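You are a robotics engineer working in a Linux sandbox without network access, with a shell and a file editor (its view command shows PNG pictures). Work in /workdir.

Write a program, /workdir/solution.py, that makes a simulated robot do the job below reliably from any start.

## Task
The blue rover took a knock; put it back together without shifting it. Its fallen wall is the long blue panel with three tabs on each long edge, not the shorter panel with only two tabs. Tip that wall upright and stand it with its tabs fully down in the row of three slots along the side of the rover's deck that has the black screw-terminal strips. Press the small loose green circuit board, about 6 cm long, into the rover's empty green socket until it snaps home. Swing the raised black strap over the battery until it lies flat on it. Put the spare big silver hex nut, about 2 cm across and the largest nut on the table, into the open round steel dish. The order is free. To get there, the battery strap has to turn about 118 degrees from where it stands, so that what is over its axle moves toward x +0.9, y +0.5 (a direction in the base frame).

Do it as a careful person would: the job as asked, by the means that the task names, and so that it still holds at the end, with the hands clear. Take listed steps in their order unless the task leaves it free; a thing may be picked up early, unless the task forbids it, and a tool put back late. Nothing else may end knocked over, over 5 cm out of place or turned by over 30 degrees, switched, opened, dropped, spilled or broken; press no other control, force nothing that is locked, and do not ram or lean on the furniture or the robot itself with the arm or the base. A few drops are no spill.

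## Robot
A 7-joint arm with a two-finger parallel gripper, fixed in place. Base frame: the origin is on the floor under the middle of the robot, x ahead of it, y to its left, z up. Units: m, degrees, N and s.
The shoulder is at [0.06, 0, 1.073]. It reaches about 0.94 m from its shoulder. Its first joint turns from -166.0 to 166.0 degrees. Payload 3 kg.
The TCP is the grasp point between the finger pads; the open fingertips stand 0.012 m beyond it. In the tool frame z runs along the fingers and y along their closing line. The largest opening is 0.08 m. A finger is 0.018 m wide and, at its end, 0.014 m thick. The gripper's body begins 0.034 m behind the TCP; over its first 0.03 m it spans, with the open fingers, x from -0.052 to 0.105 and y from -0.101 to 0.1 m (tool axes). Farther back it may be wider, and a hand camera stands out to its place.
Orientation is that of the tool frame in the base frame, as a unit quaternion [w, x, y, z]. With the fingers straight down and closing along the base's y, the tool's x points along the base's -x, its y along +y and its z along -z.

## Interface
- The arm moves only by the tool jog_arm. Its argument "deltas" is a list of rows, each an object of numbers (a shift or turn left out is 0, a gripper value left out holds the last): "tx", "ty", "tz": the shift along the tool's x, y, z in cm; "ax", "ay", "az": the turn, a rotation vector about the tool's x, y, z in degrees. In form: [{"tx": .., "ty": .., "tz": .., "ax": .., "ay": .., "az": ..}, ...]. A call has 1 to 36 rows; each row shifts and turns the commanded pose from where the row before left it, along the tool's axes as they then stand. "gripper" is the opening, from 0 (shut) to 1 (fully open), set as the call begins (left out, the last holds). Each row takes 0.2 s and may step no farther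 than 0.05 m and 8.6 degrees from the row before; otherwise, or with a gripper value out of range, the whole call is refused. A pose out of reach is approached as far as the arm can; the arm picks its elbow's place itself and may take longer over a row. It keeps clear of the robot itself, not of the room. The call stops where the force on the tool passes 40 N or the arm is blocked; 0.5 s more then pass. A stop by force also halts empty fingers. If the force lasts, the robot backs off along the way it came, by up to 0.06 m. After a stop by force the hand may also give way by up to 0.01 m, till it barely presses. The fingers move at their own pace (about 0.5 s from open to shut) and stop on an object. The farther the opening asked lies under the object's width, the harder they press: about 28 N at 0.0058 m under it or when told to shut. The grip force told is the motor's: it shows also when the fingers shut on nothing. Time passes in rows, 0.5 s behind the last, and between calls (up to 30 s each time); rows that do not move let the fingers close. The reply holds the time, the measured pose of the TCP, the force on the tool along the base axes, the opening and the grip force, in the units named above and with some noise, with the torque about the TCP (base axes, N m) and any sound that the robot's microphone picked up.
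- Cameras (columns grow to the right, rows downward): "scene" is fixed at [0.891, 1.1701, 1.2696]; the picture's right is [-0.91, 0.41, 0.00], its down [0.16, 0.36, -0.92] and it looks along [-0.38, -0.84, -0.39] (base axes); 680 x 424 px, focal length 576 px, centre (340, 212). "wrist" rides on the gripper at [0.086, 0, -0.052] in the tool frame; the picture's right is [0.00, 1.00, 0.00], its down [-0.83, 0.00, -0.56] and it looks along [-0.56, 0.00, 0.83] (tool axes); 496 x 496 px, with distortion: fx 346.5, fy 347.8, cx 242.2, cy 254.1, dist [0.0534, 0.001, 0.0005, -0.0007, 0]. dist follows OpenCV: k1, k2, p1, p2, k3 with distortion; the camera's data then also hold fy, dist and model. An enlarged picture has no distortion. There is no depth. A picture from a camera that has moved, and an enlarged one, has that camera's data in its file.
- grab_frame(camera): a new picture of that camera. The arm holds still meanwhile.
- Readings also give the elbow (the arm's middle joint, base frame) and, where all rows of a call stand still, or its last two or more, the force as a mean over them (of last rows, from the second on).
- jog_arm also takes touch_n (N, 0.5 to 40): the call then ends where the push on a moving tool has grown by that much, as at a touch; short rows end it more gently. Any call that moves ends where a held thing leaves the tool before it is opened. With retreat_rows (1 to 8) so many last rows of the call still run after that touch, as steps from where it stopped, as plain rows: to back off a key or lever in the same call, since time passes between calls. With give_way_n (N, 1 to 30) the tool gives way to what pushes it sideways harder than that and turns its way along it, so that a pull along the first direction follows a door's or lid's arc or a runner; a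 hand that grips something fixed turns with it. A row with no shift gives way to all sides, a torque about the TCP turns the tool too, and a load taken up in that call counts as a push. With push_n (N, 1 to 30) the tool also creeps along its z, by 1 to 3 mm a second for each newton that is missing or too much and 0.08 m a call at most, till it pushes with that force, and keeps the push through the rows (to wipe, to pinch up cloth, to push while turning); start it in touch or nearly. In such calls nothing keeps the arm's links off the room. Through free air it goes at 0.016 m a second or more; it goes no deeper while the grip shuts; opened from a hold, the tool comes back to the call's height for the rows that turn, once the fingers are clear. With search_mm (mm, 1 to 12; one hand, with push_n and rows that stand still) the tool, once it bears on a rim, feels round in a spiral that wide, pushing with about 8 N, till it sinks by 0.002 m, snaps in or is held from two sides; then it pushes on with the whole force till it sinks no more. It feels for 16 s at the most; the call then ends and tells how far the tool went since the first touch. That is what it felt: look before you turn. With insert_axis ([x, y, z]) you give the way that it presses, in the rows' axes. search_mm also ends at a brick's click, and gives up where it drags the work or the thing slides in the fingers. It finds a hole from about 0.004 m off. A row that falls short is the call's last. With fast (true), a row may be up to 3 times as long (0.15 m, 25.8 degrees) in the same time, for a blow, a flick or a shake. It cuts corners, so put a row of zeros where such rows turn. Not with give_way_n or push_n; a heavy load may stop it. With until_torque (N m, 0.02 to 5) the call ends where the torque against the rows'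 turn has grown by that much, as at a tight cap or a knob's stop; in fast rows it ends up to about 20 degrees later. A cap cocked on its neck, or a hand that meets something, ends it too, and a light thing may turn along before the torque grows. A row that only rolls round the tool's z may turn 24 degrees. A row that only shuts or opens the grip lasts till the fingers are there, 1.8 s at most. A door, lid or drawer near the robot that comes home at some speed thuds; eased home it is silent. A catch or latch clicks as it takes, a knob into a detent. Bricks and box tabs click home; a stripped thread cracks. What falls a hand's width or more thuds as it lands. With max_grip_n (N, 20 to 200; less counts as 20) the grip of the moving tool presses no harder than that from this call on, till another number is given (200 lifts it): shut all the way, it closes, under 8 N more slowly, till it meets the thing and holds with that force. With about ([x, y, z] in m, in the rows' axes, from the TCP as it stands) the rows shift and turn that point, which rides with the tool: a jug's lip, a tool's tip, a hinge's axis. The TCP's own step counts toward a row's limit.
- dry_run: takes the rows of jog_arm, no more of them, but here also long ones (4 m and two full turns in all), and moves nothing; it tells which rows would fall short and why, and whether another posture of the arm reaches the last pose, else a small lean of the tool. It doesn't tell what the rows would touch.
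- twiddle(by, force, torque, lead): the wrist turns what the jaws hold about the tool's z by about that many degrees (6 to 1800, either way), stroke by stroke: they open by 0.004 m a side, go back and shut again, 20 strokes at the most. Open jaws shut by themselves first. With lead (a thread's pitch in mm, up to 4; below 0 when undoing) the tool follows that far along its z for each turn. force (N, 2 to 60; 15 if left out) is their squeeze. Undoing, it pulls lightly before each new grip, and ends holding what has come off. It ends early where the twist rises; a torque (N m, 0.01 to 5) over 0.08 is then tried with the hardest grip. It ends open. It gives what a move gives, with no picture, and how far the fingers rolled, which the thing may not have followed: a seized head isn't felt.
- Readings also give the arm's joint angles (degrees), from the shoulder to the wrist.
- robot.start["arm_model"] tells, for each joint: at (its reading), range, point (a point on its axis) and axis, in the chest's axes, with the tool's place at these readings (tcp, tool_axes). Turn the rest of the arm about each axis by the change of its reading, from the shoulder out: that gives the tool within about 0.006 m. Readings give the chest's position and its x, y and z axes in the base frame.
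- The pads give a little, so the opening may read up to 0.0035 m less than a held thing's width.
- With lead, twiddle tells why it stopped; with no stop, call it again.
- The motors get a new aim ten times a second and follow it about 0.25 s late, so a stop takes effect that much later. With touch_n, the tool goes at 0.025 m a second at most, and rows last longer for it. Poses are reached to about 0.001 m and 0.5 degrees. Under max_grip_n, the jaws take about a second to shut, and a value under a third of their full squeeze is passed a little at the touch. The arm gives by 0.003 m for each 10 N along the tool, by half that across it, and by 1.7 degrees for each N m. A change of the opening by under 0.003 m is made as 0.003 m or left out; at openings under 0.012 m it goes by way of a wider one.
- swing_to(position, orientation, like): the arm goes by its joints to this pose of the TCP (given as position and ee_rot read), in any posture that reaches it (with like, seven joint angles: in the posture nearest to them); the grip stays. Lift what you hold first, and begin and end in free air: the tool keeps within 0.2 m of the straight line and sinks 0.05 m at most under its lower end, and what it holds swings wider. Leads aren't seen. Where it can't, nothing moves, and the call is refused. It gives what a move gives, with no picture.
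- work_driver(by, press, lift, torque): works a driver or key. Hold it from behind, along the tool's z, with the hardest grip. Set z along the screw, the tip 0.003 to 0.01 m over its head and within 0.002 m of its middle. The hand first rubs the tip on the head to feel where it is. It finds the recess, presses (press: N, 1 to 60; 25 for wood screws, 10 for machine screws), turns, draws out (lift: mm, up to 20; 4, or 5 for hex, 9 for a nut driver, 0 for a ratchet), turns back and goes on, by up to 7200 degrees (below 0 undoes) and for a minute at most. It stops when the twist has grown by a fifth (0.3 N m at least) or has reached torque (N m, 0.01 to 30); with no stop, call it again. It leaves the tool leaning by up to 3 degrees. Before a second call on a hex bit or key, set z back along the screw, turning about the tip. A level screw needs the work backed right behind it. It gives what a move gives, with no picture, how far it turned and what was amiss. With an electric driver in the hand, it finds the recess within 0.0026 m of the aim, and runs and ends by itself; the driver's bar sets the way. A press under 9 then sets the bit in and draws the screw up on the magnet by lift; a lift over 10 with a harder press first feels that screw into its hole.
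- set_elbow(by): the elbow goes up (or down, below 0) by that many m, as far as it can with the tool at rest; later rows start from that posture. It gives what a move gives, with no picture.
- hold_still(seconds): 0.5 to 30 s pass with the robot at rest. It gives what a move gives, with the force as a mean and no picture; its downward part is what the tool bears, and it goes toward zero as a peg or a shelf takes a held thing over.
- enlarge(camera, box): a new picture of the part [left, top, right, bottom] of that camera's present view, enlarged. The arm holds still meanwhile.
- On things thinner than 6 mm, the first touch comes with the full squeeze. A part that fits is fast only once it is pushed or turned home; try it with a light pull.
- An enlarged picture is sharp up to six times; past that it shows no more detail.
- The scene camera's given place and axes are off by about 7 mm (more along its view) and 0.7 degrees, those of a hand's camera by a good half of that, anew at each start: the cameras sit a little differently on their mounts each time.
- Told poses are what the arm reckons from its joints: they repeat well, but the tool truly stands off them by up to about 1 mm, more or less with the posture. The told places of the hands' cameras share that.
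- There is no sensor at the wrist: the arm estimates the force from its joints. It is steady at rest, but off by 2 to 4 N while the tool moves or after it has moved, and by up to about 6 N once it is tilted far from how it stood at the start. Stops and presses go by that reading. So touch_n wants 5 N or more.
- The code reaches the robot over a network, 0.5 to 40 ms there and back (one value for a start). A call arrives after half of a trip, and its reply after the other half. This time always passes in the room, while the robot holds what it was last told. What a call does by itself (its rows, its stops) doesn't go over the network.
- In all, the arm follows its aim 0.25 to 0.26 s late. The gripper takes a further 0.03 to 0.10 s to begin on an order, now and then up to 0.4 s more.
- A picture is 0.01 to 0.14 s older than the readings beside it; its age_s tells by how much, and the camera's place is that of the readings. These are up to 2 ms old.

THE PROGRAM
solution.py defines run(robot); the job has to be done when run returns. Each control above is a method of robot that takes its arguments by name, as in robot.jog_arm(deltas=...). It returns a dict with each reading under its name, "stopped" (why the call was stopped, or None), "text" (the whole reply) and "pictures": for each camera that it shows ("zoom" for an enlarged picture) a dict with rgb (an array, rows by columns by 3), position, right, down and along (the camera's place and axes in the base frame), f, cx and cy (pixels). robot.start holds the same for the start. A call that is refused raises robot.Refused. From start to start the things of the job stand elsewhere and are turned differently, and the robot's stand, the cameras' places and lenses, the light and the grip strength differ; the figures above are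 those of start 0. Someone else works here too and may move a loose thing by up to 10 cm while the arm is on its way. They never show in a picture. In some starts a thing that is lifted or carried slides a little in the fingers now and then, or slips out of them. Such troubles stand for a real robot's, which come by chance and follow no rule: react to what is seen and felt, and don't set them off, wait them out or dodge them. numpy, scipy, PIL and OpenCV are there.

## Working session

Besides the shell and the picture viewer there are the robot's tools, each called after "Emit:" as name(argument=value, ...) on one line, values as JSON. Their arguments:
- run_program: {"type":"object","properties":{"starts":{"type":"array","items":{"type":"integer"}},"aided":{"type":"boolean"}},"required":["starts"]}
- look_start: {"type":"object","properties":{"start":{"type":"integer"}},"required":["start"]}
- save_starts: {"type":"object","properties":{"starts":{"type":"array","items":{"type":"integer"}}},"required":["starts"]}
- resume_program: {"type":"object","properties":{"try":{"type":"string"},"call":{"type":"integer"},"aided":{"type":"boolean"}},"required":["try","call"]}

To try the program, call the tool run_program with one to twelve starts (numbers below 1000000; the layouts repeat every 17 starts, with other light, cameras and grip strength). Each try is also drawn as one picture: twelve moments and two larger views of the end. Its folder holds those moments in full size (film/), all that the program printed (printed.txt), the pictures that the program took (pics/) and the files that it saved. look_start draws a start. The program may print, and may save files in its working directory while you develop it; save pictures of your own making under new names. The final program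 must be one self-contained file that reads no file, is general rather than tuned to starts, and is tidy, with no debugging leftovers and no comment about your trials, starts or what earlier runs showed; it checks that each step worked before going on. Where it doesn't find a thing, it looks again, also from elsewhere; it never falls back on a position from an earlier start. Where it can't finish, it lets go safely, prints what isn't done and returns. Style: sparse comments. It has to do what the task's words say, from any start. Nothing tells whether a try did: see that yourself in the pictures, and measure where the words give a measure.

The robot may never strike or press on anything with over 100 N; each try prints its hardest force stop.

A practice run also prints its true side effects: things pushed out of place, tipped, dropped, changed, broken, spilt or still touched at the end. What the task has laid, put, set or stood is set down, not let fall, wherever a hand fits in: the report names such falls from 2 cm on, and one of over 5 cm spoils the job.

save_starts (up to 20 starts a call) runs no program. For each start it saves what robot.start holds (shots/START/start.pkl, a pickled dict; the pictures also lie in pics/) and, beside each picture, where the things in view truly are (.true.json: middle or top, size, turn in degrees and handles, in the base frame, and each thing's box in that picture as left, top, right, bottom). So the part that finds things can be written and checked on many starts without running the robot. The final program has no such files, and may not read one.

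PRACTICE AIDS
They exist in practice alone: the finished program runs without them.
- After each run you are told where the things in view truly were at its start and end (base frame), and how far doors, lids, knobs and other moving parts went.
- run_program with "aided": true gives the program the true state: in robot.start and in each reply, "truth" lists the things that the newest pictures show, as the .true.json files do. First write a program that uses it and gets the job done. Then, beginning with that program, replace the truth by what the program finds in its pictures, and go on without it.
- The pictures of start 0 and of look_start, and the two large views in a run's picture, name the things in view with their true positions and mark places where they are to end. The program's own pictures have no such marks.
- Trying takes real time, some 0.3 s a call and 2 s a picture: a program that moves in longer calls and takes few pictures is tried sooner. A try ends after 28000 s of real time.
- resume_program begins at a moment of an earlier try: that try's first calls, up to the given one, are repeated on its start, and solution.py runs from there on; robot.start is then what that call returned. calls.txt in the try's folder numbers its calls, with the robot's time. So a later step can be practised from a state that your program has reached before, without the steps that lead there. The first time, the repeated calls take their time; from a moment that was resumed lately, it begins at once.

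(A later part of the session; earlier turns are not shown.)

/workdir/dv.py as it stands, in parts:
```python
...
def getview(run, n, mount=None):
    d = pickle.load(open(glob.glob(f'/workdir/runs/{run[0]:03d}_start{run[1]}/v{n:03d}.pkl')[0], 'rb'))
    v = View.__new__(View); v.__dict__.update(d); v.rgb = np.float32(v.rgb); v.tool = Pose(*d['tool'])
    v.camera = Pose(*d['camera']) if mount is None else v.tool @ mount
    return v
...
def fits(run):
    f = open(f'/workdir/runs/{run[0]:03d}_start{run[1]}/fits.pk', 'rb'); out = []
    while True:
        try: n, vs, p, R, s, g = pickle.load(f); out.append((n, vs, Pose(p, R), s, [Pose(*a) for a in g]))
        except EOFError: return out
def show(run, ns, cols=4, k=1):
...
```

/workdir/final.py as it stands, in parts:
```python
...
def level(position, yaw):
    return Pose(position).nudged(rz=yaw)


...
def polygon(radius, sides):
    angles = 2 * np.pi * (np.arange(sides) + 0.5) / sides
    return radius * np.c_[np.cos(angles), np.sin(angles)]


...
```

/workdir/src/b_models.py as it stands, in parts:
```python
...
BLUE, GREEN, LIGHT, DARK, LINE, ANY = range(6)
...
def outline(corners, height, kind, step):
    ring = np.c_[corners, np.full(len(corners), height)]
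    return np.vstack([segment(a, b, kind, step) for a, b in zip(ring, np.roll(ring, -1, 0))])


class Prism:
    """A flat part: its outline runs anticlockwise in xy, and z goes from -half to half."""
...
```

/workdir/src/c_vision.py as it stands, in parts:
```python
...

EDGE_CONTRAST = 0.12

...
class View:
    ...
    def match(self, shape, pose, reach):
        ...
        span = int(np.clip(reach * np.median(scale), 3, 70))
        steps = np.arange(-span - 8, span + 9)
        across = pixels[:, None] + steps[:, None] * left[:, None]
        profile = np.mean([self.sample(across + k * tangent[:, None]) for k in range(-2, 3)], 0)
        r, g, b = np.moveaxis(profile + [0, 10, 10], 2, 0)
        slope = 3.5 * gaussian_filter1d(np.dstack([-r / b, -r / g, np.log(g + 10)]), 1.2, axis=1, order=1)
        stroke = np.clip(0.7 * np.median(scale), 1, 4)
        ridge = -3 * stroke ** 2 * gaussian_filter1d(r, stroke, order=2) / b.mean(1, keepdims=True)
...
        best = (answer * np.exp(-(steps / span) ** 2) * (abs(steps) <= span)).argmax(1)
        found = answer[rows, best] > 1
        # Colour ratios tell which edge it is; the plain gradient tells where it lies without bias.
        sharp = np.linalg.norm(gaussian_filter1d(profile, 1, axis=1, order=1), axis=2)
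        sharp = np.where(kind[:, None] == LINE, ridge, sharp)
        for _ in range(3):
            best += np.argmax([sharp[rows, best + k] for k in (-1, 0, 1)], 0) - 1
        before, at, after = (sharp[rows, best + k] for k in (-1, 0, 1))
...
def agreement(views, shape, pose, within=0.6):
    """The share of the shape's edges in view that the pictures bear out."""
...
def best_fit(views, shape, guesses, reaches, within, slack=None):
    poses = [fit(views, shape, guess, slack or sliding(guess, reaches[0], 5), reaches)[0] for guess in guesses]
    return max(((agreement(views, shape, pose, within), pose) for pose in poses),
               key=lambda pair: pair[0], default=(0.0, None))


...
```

```bash
cd /workdir && cut -c1-200 runs/014_start0/trace.txt
```

```text
   fit rover v0 0.91 <[505.63 283.98 824.65] z[0. 0. 1.] yaw30.10>
v5 calibrate <[508.32 281.8  825.  ] z[0. 0. 1.] yaw30.46> mount [ 85.1   -0.64 -52.5 ]
v5 lower 6.60 err [ 0.65 -0.05 -6.6 ] [-0.14  0.08 -0.03] at [649.2 291.5 868.6] F[ 0.3 -0.6  0.5] gap 0.0  stopped in row 12: the force on the tool changed by as much 
v5 press (8,) at [649.2 291.5 868.6] F[-2.1 -1.8  7.5] gap 0.0  
v6 strap_is_flat () -> True
v6 shut_strap () -> None
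   fit dish v8 0.79 <[321.66 698.95 740.  ] z[0. 0. 1.] yaw-0.06>
v8 locate dish <[321.66 698.95 740.  ] z[0. 0. 1.] yaw-0.06>
   fit nut v10 0.77 <[402.35 615.03 744.  ] z[0. 0. 1.] yaw-15.11>
v10 locate nut <[402.35 615.03 744.  ] z[0. 0. 1.] yaw-15.11>
   fit nut v11 0.52 <[402.99 614.97 744.  ] z[0. 0. 1.] yaw-15.44>
v11 still_there (nut) -> True
v11 lower -0.60 err [0.41 0.09 0.6 ] [ 0.04  0.32 -0.  ] at [402.8 614.6 752.4] F[0.  0.2 1.4] gap 30.2  
v11 grip (0) at [402.8 614.6 752.4] F[-0.1  0.3  0.9] gap 15.8  
   fit dish v12 0.72 <[322.38 699.32 740.  ] z[0. 0. 1.] yaw0.00>
v12 still_there (dish) -> True
v12 lower 7.20 err [-0.31 -0.04 -7.2 ] [-0.09 -0.07 -0.07] at [322.5 699.6 759.2] F[ 0.2 -0.7  0.3] gap 15.8  stopped in row 8: the force on the tool changed by as much a
v12 grip (22.80) at [322.  698.6 759.2] F[ 0.1 -1.   1. ] gap 22.7  
   fit dish v14 0.70 <[322.44 700.6  740.  ] z[0. 0. 1.] yaw0.07>
v14 locate dish <[322.44 700.6  740.  ] z[0. 0. 1.] yaw0.07>
   fit nut v15 0.40 <[323.04 700.35 745.5 ] z[0. 0. 1.] yaw46.17>
   fit nut v15 0.11 <[307.16 685.23 745.5 ] z[0. 0. 1.] yaw0.37>
   fit nut v15 0.10 <[302.44 693.76 745.5 ] z[0. 0. 1.] yaw19.89>
   fit nut v15 0.04 <[299.29 709.48 745.5 ] z[0. 0. 1.] yaw40.10>
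v15 nut_is_in_dish () -> False
stow_nut() RAISED Trouble('the nut is not in the dish')
v15 grip (80.00) at [ 287.1  682.7 1038.2] F[-0.2  1.7 -0.2] gap 79.9  
   fit rover v16 0.87 <[507.77 281.83 824.97] z[0. 0. 1.] yaw30.44>
v17 measure_rover <[-0.46  0.31 -0.02] z[0. 0. 1.] yaw-0.02>
   fit board v19 0.89 <[445.23 544.88 740.8 ] z[0. 0. 1.] yaw-44.83>
v19 locate board <[445.23 544.88 740.8 ] z[0. 0. 1.] yaw-44.83>
   fit board v20 0.85 <[445.07 544.67 740.8 ] z[0. 0. 1.] yaw-44.86>
v20 still_there (board) -> True
v20 lower 4.40 err [ 0.14 -0.24 -4.4 ] [ 0.12 -0.3  -0.2 ] at [444.8 544.6 752.4] F[ 0.6 -1.3  1. ] gap 32.8  stopped in row 14: the force on the tool changed by as much 
v20 grip (0) at [444.8 544.6 752.6] F[ 1.3 -0.5  0.4] gap 19.4  
   fit board v21 0.73 <[444.12 544.37 770.33] z[-0.  0.  1.] yaw-44.75>
v21 held_pose (board) -> <[ 0.16 -0.26 11.77] z[-0. -0. -1.] yaw-179.92>
   fit board v22 0.66 <[638.34 411.71 902.07] z[ 0.04 -0.08  1.  ] yaw-59.39>
v22 held_pose (board) -> <[ 1.15 -0.18 12.93] z[-0.08 -0.   -1.  ] yaw-179.94>
v22 settle err [ 0.04 -0.42  0.26] [-0.4   0.23 -0.01]
v22 lower 3.14 err [-0.18  0.15 -3.14] [-0.36  0.07 -0.01] at [639.6 411.7 860.4] F[0.6 0.5 1.5] gap 19.4  stopped in row 8: the force on the tool changed by as much a
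v22 grip (26.40) at [639.6 411.6 860.4] F[0.2 0.  0.9] gap 26.6  
v22 grip (0) at [639.3 411.5 885.5] F[ 1.   0.7 -1.3] gap 0.0  
v22 settle err [ 0.39 -0.1   0.37] [ 0.1  -0.06  0.19]
v22 lower 6.33 err [ 0.7  -0.03 -6.33] [ 0.1  -0.06  0.19] at [638.8 412.3 863.8] F[ 1.7 -0.6 -0.3] gap 0.0  stopped in row 5: the force on the tool changed by as much a
v22 press (10,) at [639.7 412.4 863.6] F[-1.8 -1.1  9.2] gap 0.0  
  !! snap None at [639.4 412.1 862.5] F[-5.  -3.7 12.8] gap 0.0 snap 
v22 press (15,) at [639.4 412.1 862.5] F[-5.  -3.7 12.8] gap 0.0 snap 
v22 seat_board () -> None
   fit rover v23 0.93 <[507.94 281.8  825.01] z[0. 0. 1.] yaw30.41>
v25 measure_rover <[-0.33  0.19  0.01] z[0. 0. 1.] yaw-0.05>
   fit wall v27 0.99 <[269.43 517.7  746.35] z[0. 0. 1.] yaw120.16>
v27 locate wall <[269.43 517.7  746.35] z[0. 0. 1.] yaw120.16>
   fit wall v28 0.99 <[269.17 518.26 746.35] z[0. 0. 1.] yaw120.11>
v28 still_there (wall) -> True
v28 grip (0) at [230.7 503.5 756.2] F[1.2 0.3 0.2] gap 36.7  
v28 lower 5.72 err [-4.56 -0.03 -3.46] [ 0.27 -0.34 -0.14] at [311.4 550.3 817.2] F[0.3 0.6 0.8] gap 36.7  stopped in row 4: the force on the tool changed by as much a
v28 grip (58) at [311.4 550.4 817.3] F[0.2 0.9 0.7] gap 57.6  
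v28 tip_wall () -> None
   fit wall v30 1.00 <[305.67 540.07 776.3 ] z[0.86 0.5  0.  ] yaw120.28>
v30 locate wall <[305.67 540.07 776.3 ] z[0.86 0.5  0.  ] yaw120.28>
   fit wall v31 1.00 <[306.17 539.73 776.3 ] z[0.86 0.5  0.  ] yaw120.30>
v31 still_there (wall) -> True
v31 lower -0.60 err [-0.15 -0.47  0.6 ] [ 0.26 -0.01 -0.11] at [306.5 540.1 807.2] F[ 2.   0.8 -1.5] gap 39.6  
v31 grip (0) at [306.4 540.1 807.2] F[ 1.7  0.7 -1.2] gap 12.6  
   fit wall v32 1.00 <[306.42 539.12 805.53] z[ 0.86  0.51 -0.  ] yaw120.48>
v32 held_pose (wall) -> <[ 0.73 -0.15 31.57] z[-0. -1.  0.] yaw179.93>
   fit wall v33 0.63 <[511.69 276.02 885.05] z[-0.86 -0.51 -0.  ] yaw-59.26>
v33 held_pose (wall) -> <[ 0.7  -0.2  30.94] z[-0. -1.  0.] yaw179.93>
v33 settle err [-0.16  0.07 -0.15] [0.1  0.27 0.19]
v33 lower 1.85 err [-0.46  0.36 -1.85] [0.   0.33 0.19] at [512.4 275.4 879.1] F[1.8 0.1 2.5] gap 12.6  
v33 press (8,) at [512.4 275.4 879.1] F[ 0.8 -0.4  6. ] gap 12.6  
v33 grip (19.60) at [512.3 275.4 879.1] F[1.8 0.3 1.1] gap 19.4  
v34 stand_wall () -> None
```

```bash
cd /workdir && python3 -c "
from dv import *
show((14,0),[6,11,12,15,21,22,32,33,23,24,31,34])"
```

```text
(no output)
```

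View /workdir/v/m.png

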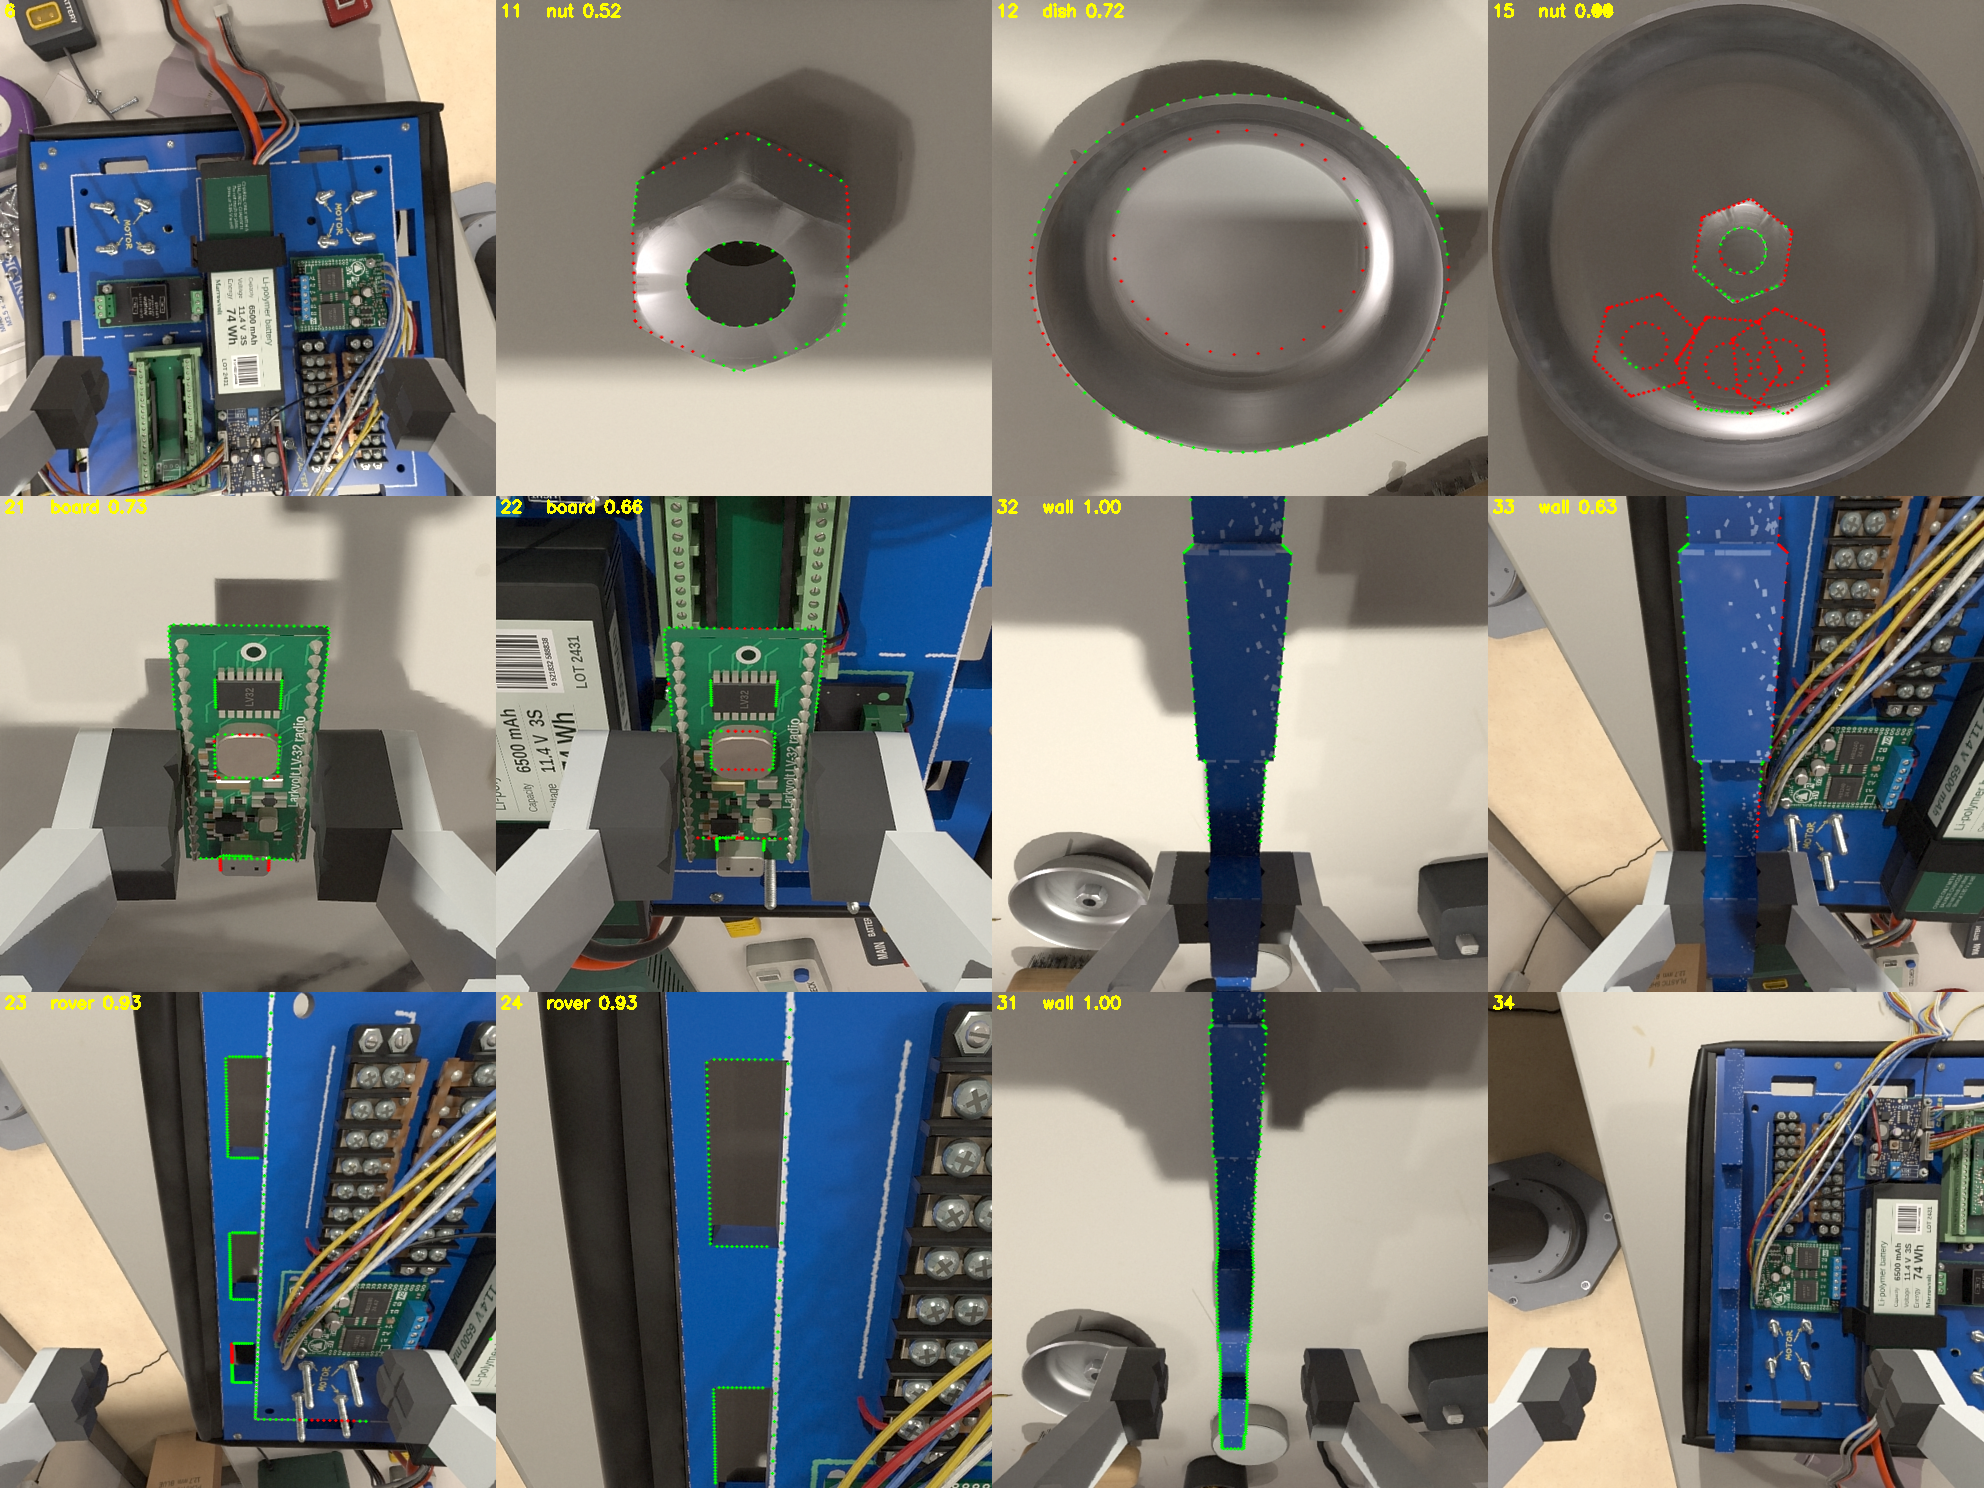

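```bash
cd /workdir && sed -i 's/^EDGE_CONTRAST = 0.12/EDGE_CONTRAST = np.array([0.12, 0.1, 0.12, 0.05, 0.12, 0.05])/; s|\[rows, :, kind\] / EDGE_CONTRAST|[rows, :, kind] / EDGE_CONTRAST[kind, None]|' src/c_vision.py && cat > t.py <<'E'
from dv import *
F=fits((14,0))
ds=[(getview((14,0),vs[0]),p) for n,vs,p,s,g in F if n=='dish']+[(getview((14,0),15),F[[f[1] for f in F].index([14])][2])]
for z in (1,3,5,7):
    print(z,[[round(agreement([v],lambda e:outline(polygon(r,60),z,ANY,3),p,.5),2) for v,p in ds] for r in (29.5,30,30.5)])
for z in (21,23):
    print(z,[[round(best_fit([v],lambda e:outline(polygon(r,60),z,ANY,3),[p],(2,1),.5)[0],2) for v,p in ds] for r in (44,44.5,45)])
cases=[(getview((14,0),10),(402.5,615,744)),(getview((14,0),11),(402.5,615,744)),(getview((14,0),15),(323,700.3,751)),(getview((14,0),15),(307,685,751)),(getview((13,0),9),(402.5,615,744)),(getview((13,9),9),(367.5,580,743.5)),(getview((13,9),8),(412,507,743.5)),(getview((13,9),8),(398,521,743.5))]
for kind in (DARK,ANY):
    N=Prism(polygon(NUT_FLATS / 3 ** 0.5, 6), 3.3, kind, 1, outline(polygon(NUT_BORE, 20), 4, ANY, 1))
    print(kind,[(lambda s,p:(round(s,2),round(p.yaw%60)))(*best_fit([v],N,[level(c,a) for a in range(0,60,10)],(2.5,1.5,1,.6),.4)) for v,c in cases])
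E
python3 t.py | sed 's/np.float64//g'
```

```text
1 [[(0.15), (0.22), (0.2), (0.15)], [(0.17), (0.32), (0.27), (0.32)], [(0.18), (0.3), (0.25), (0.28)]]
3 [[(0.23), (0.3), (0.18), (0.17)], [(0.23), (0.28), (0.28), (0.28)], [(0.2), (0.28), (0.27), (0.28)]]
5 [[(0.33), (0.22), (0.17), (0.2)], [(0.3), (0.33), (0.23), (0.27)], [(0.32), (0.33), (0.28), (0.23)]]
7 [[(0.42), (0.32), (0.3), (0.32)], [(0.53), (0.17), (0.25), (0.3)], [(0.61), (0.43), (0.1), (0.22)]]
21 [[(0.55), (0.47), (0.82), (0.84)], [(0.73), (0.68), (0.82), (0.87)], [(0.92), (0.88), (0.58), (0.67)]]
23 [[(0.77), (0.8), (0.82), (0.88)], [(0.65), (0.85), (0.76), (0.76)], [(0.93), (0.52), (0.92), (0.57)]]
3 [((0.81), 45), ((0.63), 46), ((0.52), 42), ((0.15), 6), ((0.73), 42), ((0.73), 42), ((0.38), 57), ((0.46), 21)]
5 [((0.91), 45), ((0.94), 45), ((0.99), 44), ((0.15), 6), ((0.93), 45), ((0.9), 44), ((0.6), 18), ((0.51), 57)]
```

```bash
cd /workdir && cat mk.sh && wc -l src/* hooks.py dv.py && cat src/a_geom.py src/b_models.py
```

```text
#!/bin/sh
cd /workdir; cat src/*.py > final.py; cat final.py hooks.py > solution.py; python3 -m pyflakes final.py 2>/dev/null; python3 -c "import final"
   81 src/a_geom.py
  102 src/b_models.py
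  219 src/c_vision.py
  125 src/d_arm.py
  325 src/e_job.py
   51 hooks.py
   67 dv.py
  970 total
"""Mends the rover: shuts its strap, stows the spare nut, seats the board and stands the wall.

Lengths are in mm and angles in degrees; only the robot's own calls use other units.
"""
import cv2
import numpy as np
from scipy.ndimage import gaussian_filter1d
from scipy.spatial.transform import Rotation


class Trouble(Exception):
    """A step did not go as it should."""


# ---------------------------------------------------------------- geometry

UP = np.array([0.0, 0.0, 1.0])


class Pose:
    def __init__(self, position=(0, 0, 0), axes=np.eye(3)):
        self.p, self.R = np.array(position, float), np.array(axes, float)

    def __call__(self, points):
        return np.asarray(points, float) @ self.R.T + self.p

    def __matmul__(self, other):
        return Pose(self(other.p), self.R @ other.R)

    def __add__(self, shift):
        return Pose(self.p + shift, self.R)

    def inverse(self):
        return Pose(-self.p @ self.R, self.R.T)

    def nudged(self, x=0, y=0, z=0, rx=0, ry=0, rz=0):
        """Shifted along and turned about its own axes."""
        return self @ Pose((x, y, z), Rotation.from_rotvec([rx, ry, rz], degrees=True).as_matrix())

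    @property
    def yaw(self):
        return bearing(self.R[:, 0])

    @property
    def twist(self):
        return Rotation.from_matrix(self.R).as_rotvec(degrees=True)


def level(position, yaw):
    return Pose(position).nudged(rz=yaw)


def bearing(vector):
    return np.degrees(np.arctan2(vector[1], vector[0]))


def wrap(angle):
    return (angle + 180) % 360 - 180


def apart(a, b):
    return np.linalg.norm(np.subtract(a, b)[..., :2], axis=-1)


def cross2(a, b):
    return a[..., 0] * b[..., 1] - a[..., 1] * b[..., 0]


def box(x0, x1, y0, y1):
    return np.array([(x0, y0), (x1, y0), (x1, y1), (x0, y1)], float)


def polygon(radius, sides):
    angles = 2 * np.pi * (np.arange(sides) + 0.5) / sides
    return radius * np.c_[np.cos(angles), np.sin(angles)]


def lattice(*ticks):
    return np.stack(np.meshgrid(*ticks), -1).reshape(-1, len(ticks))


# ---------------------------------------------------------------- shapes of the parts

# An edge is a row of (point, direction, kind); what its kind names lies to the left of its direction.
BLUE, GREEN, LIGHT, DARK, LINE, ANY = range(6)


def segment(start, end, kind, step):
    start, end = np.array(start, float), np.array(end, float)
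    length = np.linalg.norm(end - start)
    count = max(1, round(length / step))
    points = start + np.outer((np.arange(count) + 0.5) / count, end - start)
    return np.c_[points, np.tile((end - start) / length, (count, 1)), np.full(count, kind)]


def outline(corners, height, kind, step):
    ring = np.c_[corners, np.full(len(corners), height)]
    return np.vstack([segment(a, b, kind, step) for a, b in zip(ring, np.roll(ring, -1, 0))])


class Prism:
    """A flat part: its outline runs anticlockwise in xy, and z goes from -half to half."""

    def __init__(self, corners, half, kind, step, face=np.zeros((0, 7))):
        self.corners, self.half, self.face = np.array(corners, float), half, face
        self.edges = np.vstack([outline(self.corners, z, kind, step) for z in (-half, half)]
                               + [segment((*c, -half), (*c, half), kind, step) for c in self.corners])

    def blocks(self, eye, through):
        rays = through - eye
        slab = np.sort((np.array([-self.half, self.half]) - eye[2]) / (rays[:, 2:] + 1e-9)).clip(0)
        sides, offsets = np.roll(self.corners, -1, 0) - self.corners, self.corners - eye[:2]
        det = cross2(rays[:, None], sides) + 1e-9
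        depth, along = cross2(offsets, sides) / det, cross2(offsets, rays[:, None]) / det
        crossed = (along >= 0) & (along < 1) & (depth > slab[:, :1])
        return (crossed.sum(1) % 2 == 1) | (crossed & (depth < slab[:, 1:])).any(1)

    def __call__(self, eye):
        """The silhouette from the eye, with the marks on the upper face if that shows."""
        edges = self.edges.copy()
        side = np.cross(edges[:, 3:6], edges[:, :3] - eye)
        side *= 0.05 / (np.linalg.norm(side, axis=1, keepdims=True) + 1e-9)
        left, right = self.blocks(eye, edges[:, :3] + side), self.blocks(eye, edges[:, :3] - side)
        edges[right, 3:6] *= -1
        return np.vstack([edges[left != right], self.face[:len(self.face) * int(eye[2] > self.half)]])


# Rover axes: origin on the deck in the middle slot, x into the deck, y along the row of slots.
BENCH_HEIGHT, DECK_HEIGHT, SHEET = 740.0, 85.0, 12.7
DECK_MIDDLE, DECK_SIZE = np.array([128.5, -8.5, 0.0]), (283, 291)
SLOTS = np.vstack([segment(start, end, BLUE, 1)
                   for y0, y1 in ((-87.8, -52.6), (-19.8, 19.5), (53.1, 86.4))
                   for start, end in (((5, y0, 0), (-6, y0, 0)), ((-6.8, y0, 0), (-6.8, y1, 0)),
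                                      ((-6, y1, 0), (5, y1, 0)))])
DECK_MARKS = np.vstack([
    outline([(8, -127.6), (242.5, -128.3), (243.2, 109.8), (7.2, 111.7)], 0, LINE, 4),
    outline(box(102.15, 143.2, -51.3, 28.1), 27.4, LIGHT, 2),
    segment((165.9, 10, 22.7), (165.9, 70, 22.7), LIGHT, 1.5),
    segment((192.2, 70, 22.7), (192.2, 10, 22.7), LIGHT, 1.5),
])
SEAT = np.array([179.1, 45.4, 20.5])
STRAP_AXLE = np.array([97.0, -63.0, 28.0])


def rover_edges(eye):
    slots = SLOTS.copy()
    wall_shows = (np.cross(slots[:, 3:6], UP) * (eye - slots[:, :3])).sum(1) > 0
    slots[wall_shows, 6] = LIGHT
    return np.vstack([slots, DECK_MARKS])


# Wall axes: x along it, y from the tabs that go into the slots toward its top.
WALL = Prism([
    (-125, -23.3), (-92.5, -23.3), (-92.5, -36.2), (-60.5, -36.2), (-60.5, -23.3), (-25.7, -23.3),
    (-25.7, -36.2), (12, -36.2), (12, -23.3), (46.3, -23.3), (46.3, -36.2), (80, -36.2), (80, -23.3),
    (121.5, -23.3), (121.5, -9.7), (119, -9.7), (119, 14), (130.2, 14), (130.2, 25), (92.8, 25),
    (92.8, 36.5), (62.5, 36.5), (62.5, 25), (24.8, 25), (24.8, 36.5), (-11.8, 36.5), (-11.8, 25),
    (-50.3, 25), (-50.3, 36.5), (-80.3, 36.5), (-80.3, 25), (-117.7, 25), (-117.7, 13.5), (-131, 13.5),
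    (-131, -9.5), (-125, -9.5)], SHEET / 2, BLUE, 2)
WALL_HOME = Pose((-0.1, -6.8, 23.3), [(0, 0, -1), (-1, 0, 0), (0, 1, 0)])

# Board axes: x toward its USB socket. The marks are its chip, its shield and that socket.
BOARD = Prism(box(-26.3, 26.3, -10.3, 10.3), 0.8, GREEN, 1, np.vstack([
    segment((-18.8, 4.5, 1.5), (-12.9, 4.5, 1.5), GREEN, 0.5),
    segment((-12.9, -4.5, 1.5), (-18.8, -4.5, 1.5), GREEN, 0.5),
    outline(box(-9.4, 0.4, -4.7, 4.5)[::-1], 3.1, GREEN, 1),
    segment((20.9, 3.8, 3.4), (25.5, 3.8, 3.4), GREEN, 0.5),
    segment((25.5, -4.3, 3.4), (20.9, -4.3, 3.4), GREEN, 0.5),
    segment((20.9, -4, 3.4), (20.9, 1, 3.4), GREEN, 0.5),
]))

NUT_FLATS, NUT_HEIGHT, NUT_BORE = 16.9, 8.0, 4.3
NUT = Prism(polygon(NUT_FLATS / 3 ** 0.5, 6), NUT_HEIGHT / 2 - 0.7, DARK, 1,
            outline(polygon(NUT_BORE, 20), NUT_HEIGHT / 2, ANY, 1))

DISH_RADIUS, DISH_HEIGHT = 44.5, 23.0
DISH_RINGS = np.vstack([outline(polygon(DISH_RADIUS, 90), DISH_HEIGHT, ANY, 3), outline(polygon(30.3, 30), 1.5, ANY, 6)])


def dish_edges(eye):
    return DISH_RINGS
```

```bash
cd /workdir && cat src/c_vision.py
```

```text
# ---------------------------------------------------------------- pictures

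EDGE_CONTRAST = np.array([0.12, 0.1, 0.12, 0.05, 0.12, 0.05])


def told_place(picture):
    axes = np.array([picture['right'], picture['down'], picture['along']]).T
    return Pose(1000 * np.array(picture['position']), Rotation.from_matrix(axes).as_matrix())


class View:
    def __init__(self, picture, camera, gap=None):
        self.camera, self.gap = camera, gap
        self.focal = np.array([picture['f'], picture.get('fy', picture['f'])])
        self.centre = np.array([picture['cx'], picture['cy']]) - 0.5
        self.dist = picture.get('dist', [0] * 5)
        self.size = np.array(picture['rgb'].shape[1::-1])
        self.rgb = np.float32(picture['rgb'])

    def project(self, points, camera=None):
        q = (camera or self.camera).inverse()(points)
        x, y = (q[:, :2] / q[:, 2:].clip(1)).T
        k1, k2, p1, p2, k3 = self.dist
        rr = x * x + y * y
        gain = 1 + rr * (k1 + rr * (k2 + rr * k3))
        bent = np.c_[x * gain + 2 * p1 * x * y + p2 * (rr + 2 * x * x),
                     y * gain + 2 * p2 * x * y + p1 * (rr + 2 * y * y)]
        return bent * self.focal + self.centre

    def shows(self, points):
        """Which points lie in the picture and clear of the fingers."""
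        pixels, (x, y, z) = self.project(points), self.camera.inverse()(points).T
        inside = (z > 10) & (pixels > 3).all(1) & (pixels < self.size - 4).all(1)
        if self.gap is not None:
            inside &= (y < 0.265 * z) | (abs(x) < z * (self.gap - 4) / 210)
        return inside

    def sample(self, pixels, blur=0):
        rgb = cv2.GaussianBlur(self.rgb, (0, 0), blur) if blur > 0.5 else self.rgb
        return cv2.remap(rgb, np.float32(pixels), None, cv2.INTER_LINEAR, borderMode=cv2.BORDER_REPLICATE)

    def pixels_per_mm(self, points):
        return self.focal[0] / self.camera.inverse()(points)[..., 2].clip(10)

    def plan(self, middle, half, cell):
        """The picture laid onto the level plane through middle: (points, colours, what is in view)."""
        ticks = np.arange(-half, half + cell / 2, cell)
        points, shape = lattice(ticks, ticks, [0]) + middle, (len(ticks), len(ticks))
        blur = 0.4 * cell * self.pixels_per_mm(middle)
        rgb = self.sample(self.project(points).reshape(*shape, 2), blur)
        return points.reshape(*shape, 3), rgb, self.shows(points).reshape(shape)

    def match(self, shape, pose, reach):
        """Seeks each edge of the shape in the picture, up to reach to either side of where it should be."""
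        edges = shape(pose.inverse()(self.camera.p))
        edges = edges[self.shows(pose(edges[:, :3]))]
        if not len(edges):
            return np.zeros((0, 9))
        points, kind, rows = edges[:, :3], edges[:, 6].astype(int), np.arange(len(edges))
        pixels, scale = self.project(pose(points)), self.pixels_per_mm(pose(points))
        tangent = self.project(pose(points + 0.1 * edges[:, 3:6])) - pixels
        tangent /= np.linalg.norm(tangent, axis=1, keepdims=True) + 1e-9
        left = tangent[:, ::-1] * [1, -1]
        span = int(np.clip(reach * np.median(scale), 3, 70))
        steps = np.arange(-span - 8, span + 9)
        across = pixels[:, None] + steps[:, None] * left[:, None]
        profile = np.mean([self.sample(across + k * tangent[:, None]) for k in range(-2, 3)], 0)
        r, g, b = np.moveaxis(profile + [0, 10, 10], 2, 0)
        slope = 3.5 * gaussian_filter1d(np.dstack([-r / b, -r / g, np.log(g + 10)]), 1.2, axis=1, order=1)
        stroke = np.clip(0.7 * np.median(scale), 1, 4)
        ridge = -3 * stroke ** 2 * gaussian_filter1d(r, stroke, order=2) / b.mean(1, keepdims=True)
        answer = np.dstack([slope, -slope[..., 2], ridge, abs(slope[..., 2])])[rows, :, kind] / EDGE_CONTRAST[kind, None]
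        best = (answer * np.exp(-(steps / span) ** 2) * (abs(steps) <= span)).argmax(1)
        found = answer[rows, best] > 1
        # Colour ratios tell which edge it is; the plain gradient tells where it lies without bias.
        sharp = np.linalg.norm(gaussian_filter1d(profile, 1, axis=1, order=1), axis=2)
        sharp = np.where(kind[:, None] == LINE, ridge, sharp)
        for _ in range(3):
            best += np.argmax([sharp[rows, best + k] for k in (-1, 0, 1)], 0) - 1
        before, at, after = (sharp[rows, best + k] for k in (-1, 0, 1))
        offset = steps[best] + (0.5 * (before - after) / np.minimum(before - 2 * at + after, -1e-6)).clip(-1, 1)
        return np.c_[points, pixels + offset[:, None] * left, left, scale, found]


def misses(view, marks, pose, camera=None):
    return ((view.project(pose(marks[:, :3]), camera) - marks[:, 3:5]) * marks[:, 5:7]).sum(1)


def fit(views, shape, pose, slack, reaches, mount_slack=(0,) * 6):
    """Moves the shape onto its edges in the views, each way by about its slack.

    Returns its pose and the correction to the camera's mount, which is also applied to the views."""
    slack, mount = np.r_[slack, mount_slack], Pose()
    basis = np.eye(12)[slack > 0]
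    for reach in reaches:
        marks = [view.match(shape, pose, reach) for view in views]
        found, scale = np.vstack(marks)[:, 8], np.vstack(marks)[:, 7]

        def errors(x):
            return np.concatenate([misses(v, m, pose.nudged(*x[:6]), v.camera.nudged(*x[6:]))
                                   for v, m in zip(views, marks)])

        start, noise = errors(np.zeros(12)), np.maximum(0.8, 0.3 * reach * scale)
        jacobian = np.stack([(errors(0.01 * b) - start) / 0.01 for b in basis], 1)
        step = np.zeros(len(basis))
        for spread in (4, 2, 1.5, 1, 1, 1):
            weight = found / noise ** 2 / (1 + ((start + jacobian @ step) / (spread * noise)) ** 2) ** 2
            step = -np.linalg.solve(jacobian.T * weight @ jacobian + np.diag((basis @ slack) ** -2.0),
                                    jacobian.T * weight @ start)
        step = step @ basis
        pose, mount = pose.nudged(*step[:6]), mount.nudged(*step[6:])
        for view in views:
            view.camera = view.camera.nudged(*step[6:])
    return pose, mount


def agreement(views, shape, pose, within=0.6):
    """The share of the shape's edges in view that the pictures bear out."""
    hits = []
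    for view in views:
        marks = view.match(shape, pose, 2 * within)
        hits += list((abs(misses(view, marks, pose)) < np.maximum(1, within * marks[:, 7])) * marks[:, 8])
    return np.mean(hits) if len(hits) > 25 else 0.0


def sliding(pose, shift, turn):
    """The slack of a thing that rests on a level top."""
    upright = abs(pose.R[2]).round()
    return np.r_[shift * (1 - upright), turn * upright]


def best_fit(views, shape, guesses, reaches, within, slack=None):
    poses = [fit(views, shape, guess, slack or sliding(guess, reaches[0], 5), reaches)[0] for guess in guesses]
    return max(((agreement(views, shape, pose, within), pose) for pose in poses),
               key=lambda pair: pair[0], default=(0.0, None))


def peaks(score, count, radius, least):
    score = score.copy()
    for _ in range(count):
        row, column = np.unravel_index(score.argmax(), score.shape)
        if score[row, column] < least:
            return
        yield row, column
        cv2.circle(score, (int(column), int(row)), int(radius), -1, -1)


def tint(rgb, kind):
    r, g, b = np.moveaxis(np.log(rgb + 20), -1, 0)
    return ((b - r - 0.15) / 0.4 if kind == BLUE else (g - np.maximum(r, b) - 0.05) / 0.12).clip(0, 1)


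def find_patches(view, middle, half, kind, size, least, count=3):
    """Level poses of oblong patches of a colour, the likeliest first."""
    cell, border = max(size) / 40, max(6, min(size) / 6)
    points, rgb, shown = view.plan(middle, half, cell)
    colour = tint(rgb, kind) * shown
    ticks = np.arange(-34, 35) * cell
    yaws, scores = np.arange(0, 180, 4), []
    for yaw in yaws:
        local = level((0, 0, 0), -yaw)(lattice(ticks, ticks, [0]))[:, :2]
        outside = (abs(local) - np.divide(size, 2)).max(1).reshape(len(ticks), -1)
        inner, rim = (0.5 - outside / cell).clip(0, 1), (outside > cell) & (outside < cell + border)
        scores.append(cv2.filter2D(colour, -1, inner / inner.sum() - rim / rim.sum(), borderType=cv2.BORDER_CONSTANT))
    scores = np.array(scores)
    return [level(points[at], yaws[scores[:, at[0], at[1]].argmax()])
            for at in peaks(scores.max(0), count, 28, least)]


def find_rings(view, middle, half, radii, least, count):
    """Middles of round things with edges at these radii, the likeliest first."""
    cell = max(radii) / 12 if max(radii) < 20 else max(radii) / 30
    points, rgb, shown = view.plan(middle, half, cell)
    dx, dy = (cv2.Sobel(np.log(rgb[..., 1] + 20), cv2.CV_32F, *order, scale=0.25) for order in ((1, 0), (0, 1)))
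    power = (dx * dx + dy * dy + 0.06 ** 2) / (shown + 1e-9)
    ticks = np.arange(-int(max(radii) / cell) - 3, int(max(radii) / cell) + 4)
    x, y = np.meshgrid(ticks, ticks)
    ring = sum(np.exp(-(np.hypot(x, y) - radius / cell) ** 2) for radius in radii)
    angle = 2 * np.arctan2(y, x)
    score = (cv2.filter2D(np.float32((dx * dx - dy * dy) / power), -1, ring * np.cos(angle) / ring.sum())
             + cv2.filter2D(np.float32(2 * dx * dy / power), -1, ring * np.sin(angle) / ring.sum()))
    return [points[at] for at in peaks(score, count, max(radii) / cell, least)]


class Part:
    """A loose thing: its shape, and how to guess at its poses in a picture of a level top."""

    def __init__(self, name, shape, guess, radius, reaches, within, least):
        self.name, self.shape, self.guess, self.radius = name, shape, guess, radius
        self.reaches, self.within, self.least = reaches, within, least
        self.pose = None

    def confirm(self, views, guesses, slack=None):
        score, pose = best_fit(views, self.shape, guesses, self.reaches, self.within, slack)
        return pose if score >= self.least else None


def guess_wall(view, middle, half):
    lying = find_patches(view, middle + UP * 8, half, BLUE, (255, 62), 0.4, 2)
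    standing = find_patches(view, middle + UP * 42, half, BLUE, (250, 18), 0.4, 1)
    return [[patch.nudged(z=sink, rz=yaw).nudged(rx=roll + flip) for yaw in (0, 180) for flip in (0, 180)]
            for patches, sink, roll in ((lying, SHEET / 2 - 8, 0), (standing, -5.7, 90)) for patch in patches]


def guess_board(view, middle, half):
    return [[patch.nudged(rz=yaw) for yaw in (0, 180)]
            for patch in find_patches(view, middle + UP * BOARD.half, half, GREEN, (52, 21), 0.25, 3)]


def guess_nut(view, middle, half):
    return [[level(point - 2 * UP, yaw) for yaw in range(0, 60, 10)]
            for point in find_rings(view, middle + 6 * UP, half, (9, NUT_BORE), 0.12, 4)]


def guess_dish(view, middle, half):
    return [[Pose(point - DISH_HEIGHT * UP)]
            for point in find_rings(view, middle + DISH_HEIGHT * UP, half, (DISH_RADIUS,), 0.15, 3)]
```

```bash
cd /workdir && cat src/d_arm.py
```

```text
# ---------------------------------------------------------------- the arm

SHOULDER = np.array([60.0, 0.0, 1073.0])
FINGERTIP, FULL_GAP, CAMERA_LEAN = 12.0, 80.0, 34.2


def hand(position, yaw, lean=0.0):
    """Fingers down and the camera looking toward yaw; lean tips the camera toward straight down."""
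    return level(position, yaw).nudged(ry=180 + lean)


def azimuth(position):
    return bearing(position - SHOULDER)


def hand_angles(pose):
    """Yaw and lean, the yaw counted within the range of the last joint."""
    middle = azimuth(pose.p) + 46
    return np.array([middle + wrap(bearing(pose.R[:, 1]) - 90 - middle),
                     np.degrees(np.arctan2(pose.R[2, 0], -pose.R[2, 2]))])


def rows_through(start, way, step, turn):
    rows = []
    for goal in way:
        change = start.inverse() @ goal
        count = int(max(np.linalg.norm(change.p) / step, np.linalg.norm(change.twist) / turn)) + 1
        spin = change.twist / count
        for i in range(count):
            shift = change.p @ Pose().nudged(0, 0, 0, *spin * i).R / count / 10
            rows.append(dict(zip(('tx', 'ty', 'tz', 'ax', 'ay', 'az'), map(float, (*shift, *spin)))))
        start = goal
    return rows


class Arm:
    def __init__(self, robot):
        self.robot, self.lens = robot, robot.start['pictures']['wrist']
        self.read(robot.start)
        self.aim = self.pose
        self.mount = self.pose.inverse() @ told_place(self.lens)
        self.cruise = BENCH_HEIGHT + DECK_HEIGHT + 150

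    def read(self, reply):
        w, x, y, z = reply['ee_rot']
        self.pose = Pose(1000 * np.array(reply['position']), Rotation.from_quat([x, y, z, w]).as_matrix())
        self.gap, self.force = 1000 * reply['width'], np.array(reply['ft_force'])
        self.stopped, self.heard, self.rested = reply['stopped'], str(reply.get('heard')), False

    def rest(self):
        if not self.rested:
            self.read(self.robot.hold_still(seconds=0.5))
            self.rested = True

    def jog(self, way, step, turn=7, **options):
        rows = rows_through(self.aim, way, step, turn)
        for i in range(0, len(rows), 36):
            self.read(self.robot.jog_arm(deltas=rows[i:i + 36], **options))
            if self.stopped:
                break
        astray = self.stopped or np.linalg.norm(self.pose.p - way[-1].p) > 1.2
        self.aim = self.pose if astray else way[-1]

    def move(self, *way, step=40, **options):
        self.jog(way, step, **options)
        if self.stopped or np.linalg.norm(self.pose.p - way[-1].p) > 20:
            raise Trouble(f'a move ended early: {self.stopped}')

    def route(self, goal):
        start, end = (pose + UP * max(0, self.cruise - pose.p[2]) for pose in (self.aim, goal))
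        first, change = hand_angles(start), hand_angles(end) - hand_angles(start)
        if apart(start.p, end.p) < 15 and abs(change).max() < 8:
            return [goal]
        stops = np.linspace(0, 1, 3 + int(abs(change[0]) // 45))[1:-1]
        return [start, *(hand(start.p + t * (end.p - start.p), *first + t * change) for t in stops), end, goal]

    def travel(self, goal, **options):
        """Up to cruising height, across, and down to the goal."""
        self.move(*self.route(goal), **options)

    def reaches(self, goal, *onward):
        rows = rows_through(self.aim, self.route(goal) + list(onward), 2000, 90)
        return 'would fall short: row' not in self.robot.dry_run(deltas=rows)['text']

    def settle(self, goal, within=0.3, lever=40):
        """Closes in on the goal till points up to lever along the tool's x are within that of their places."""
        probes = np.array([(lever, 0, lever / 2), (-lever, 0, lever / 2)])
        self.move(goal, step=10)
        for _ in range(8):
            self.rest()
            if apart(self.pose(probes), goal(probes)).max() < within and abs(self.pose.p - goal.p)[2] < 0.7:
                break
            self.aim = self.pose
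            self.move(goal.nudged(rz=1) + 2 * UP, goal)

    def lower(self, goal, force=5):
        """Feels its way to the goal; returns how far above it the tool stopped."""
        self.jog([goal], 1.2, touch_n=force)
        return self.pose.p[2] - goal.p[2]

    def press(self, force):
        self.read(self.robot.jog_arm(deltas=[{}] * 5, push_n=force))
        # The command stays sunk by as much as the arm gives.
        self.aim = self.pose + UP * -0.3 * force

    def grip(self, gap):
        self.read(self.robot.jog_arm(deltas=[{}], gripper=gap / FULL_GAP))

    def looking_at(self, target, distance, yaw, lean=CAMERA_LEAN):
        tool = hand((0, 0, 0), yaw, lean)
        return tool + (target - (tool @ self.mount)([0, 0, distance]))

    def look(self, target=None, radius=0):
        """A picture from the wrist, enlarged to that radius about the target if one is given."""
        self.rest()
        camera = self.pose @ self.mount
        whole = View(self.lens, camera)
        half = np.inf if target is None else max(42, radius * whole.pixels_per_mm(target))
        if half > 220:
            return View(self.robot.grab_frame(camera='wrist')['pictures']['wrist'], camera, self.gap)
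        middle = whole.project([target])[0].clip(half, whole.size - half)
        corners = [int(c) for c in (*middle - half, *middle + half)]
        return View(self.robot.enlarge(camera='wrist', box=corners)['pictures']['zoom'], camera, self.gap)
```

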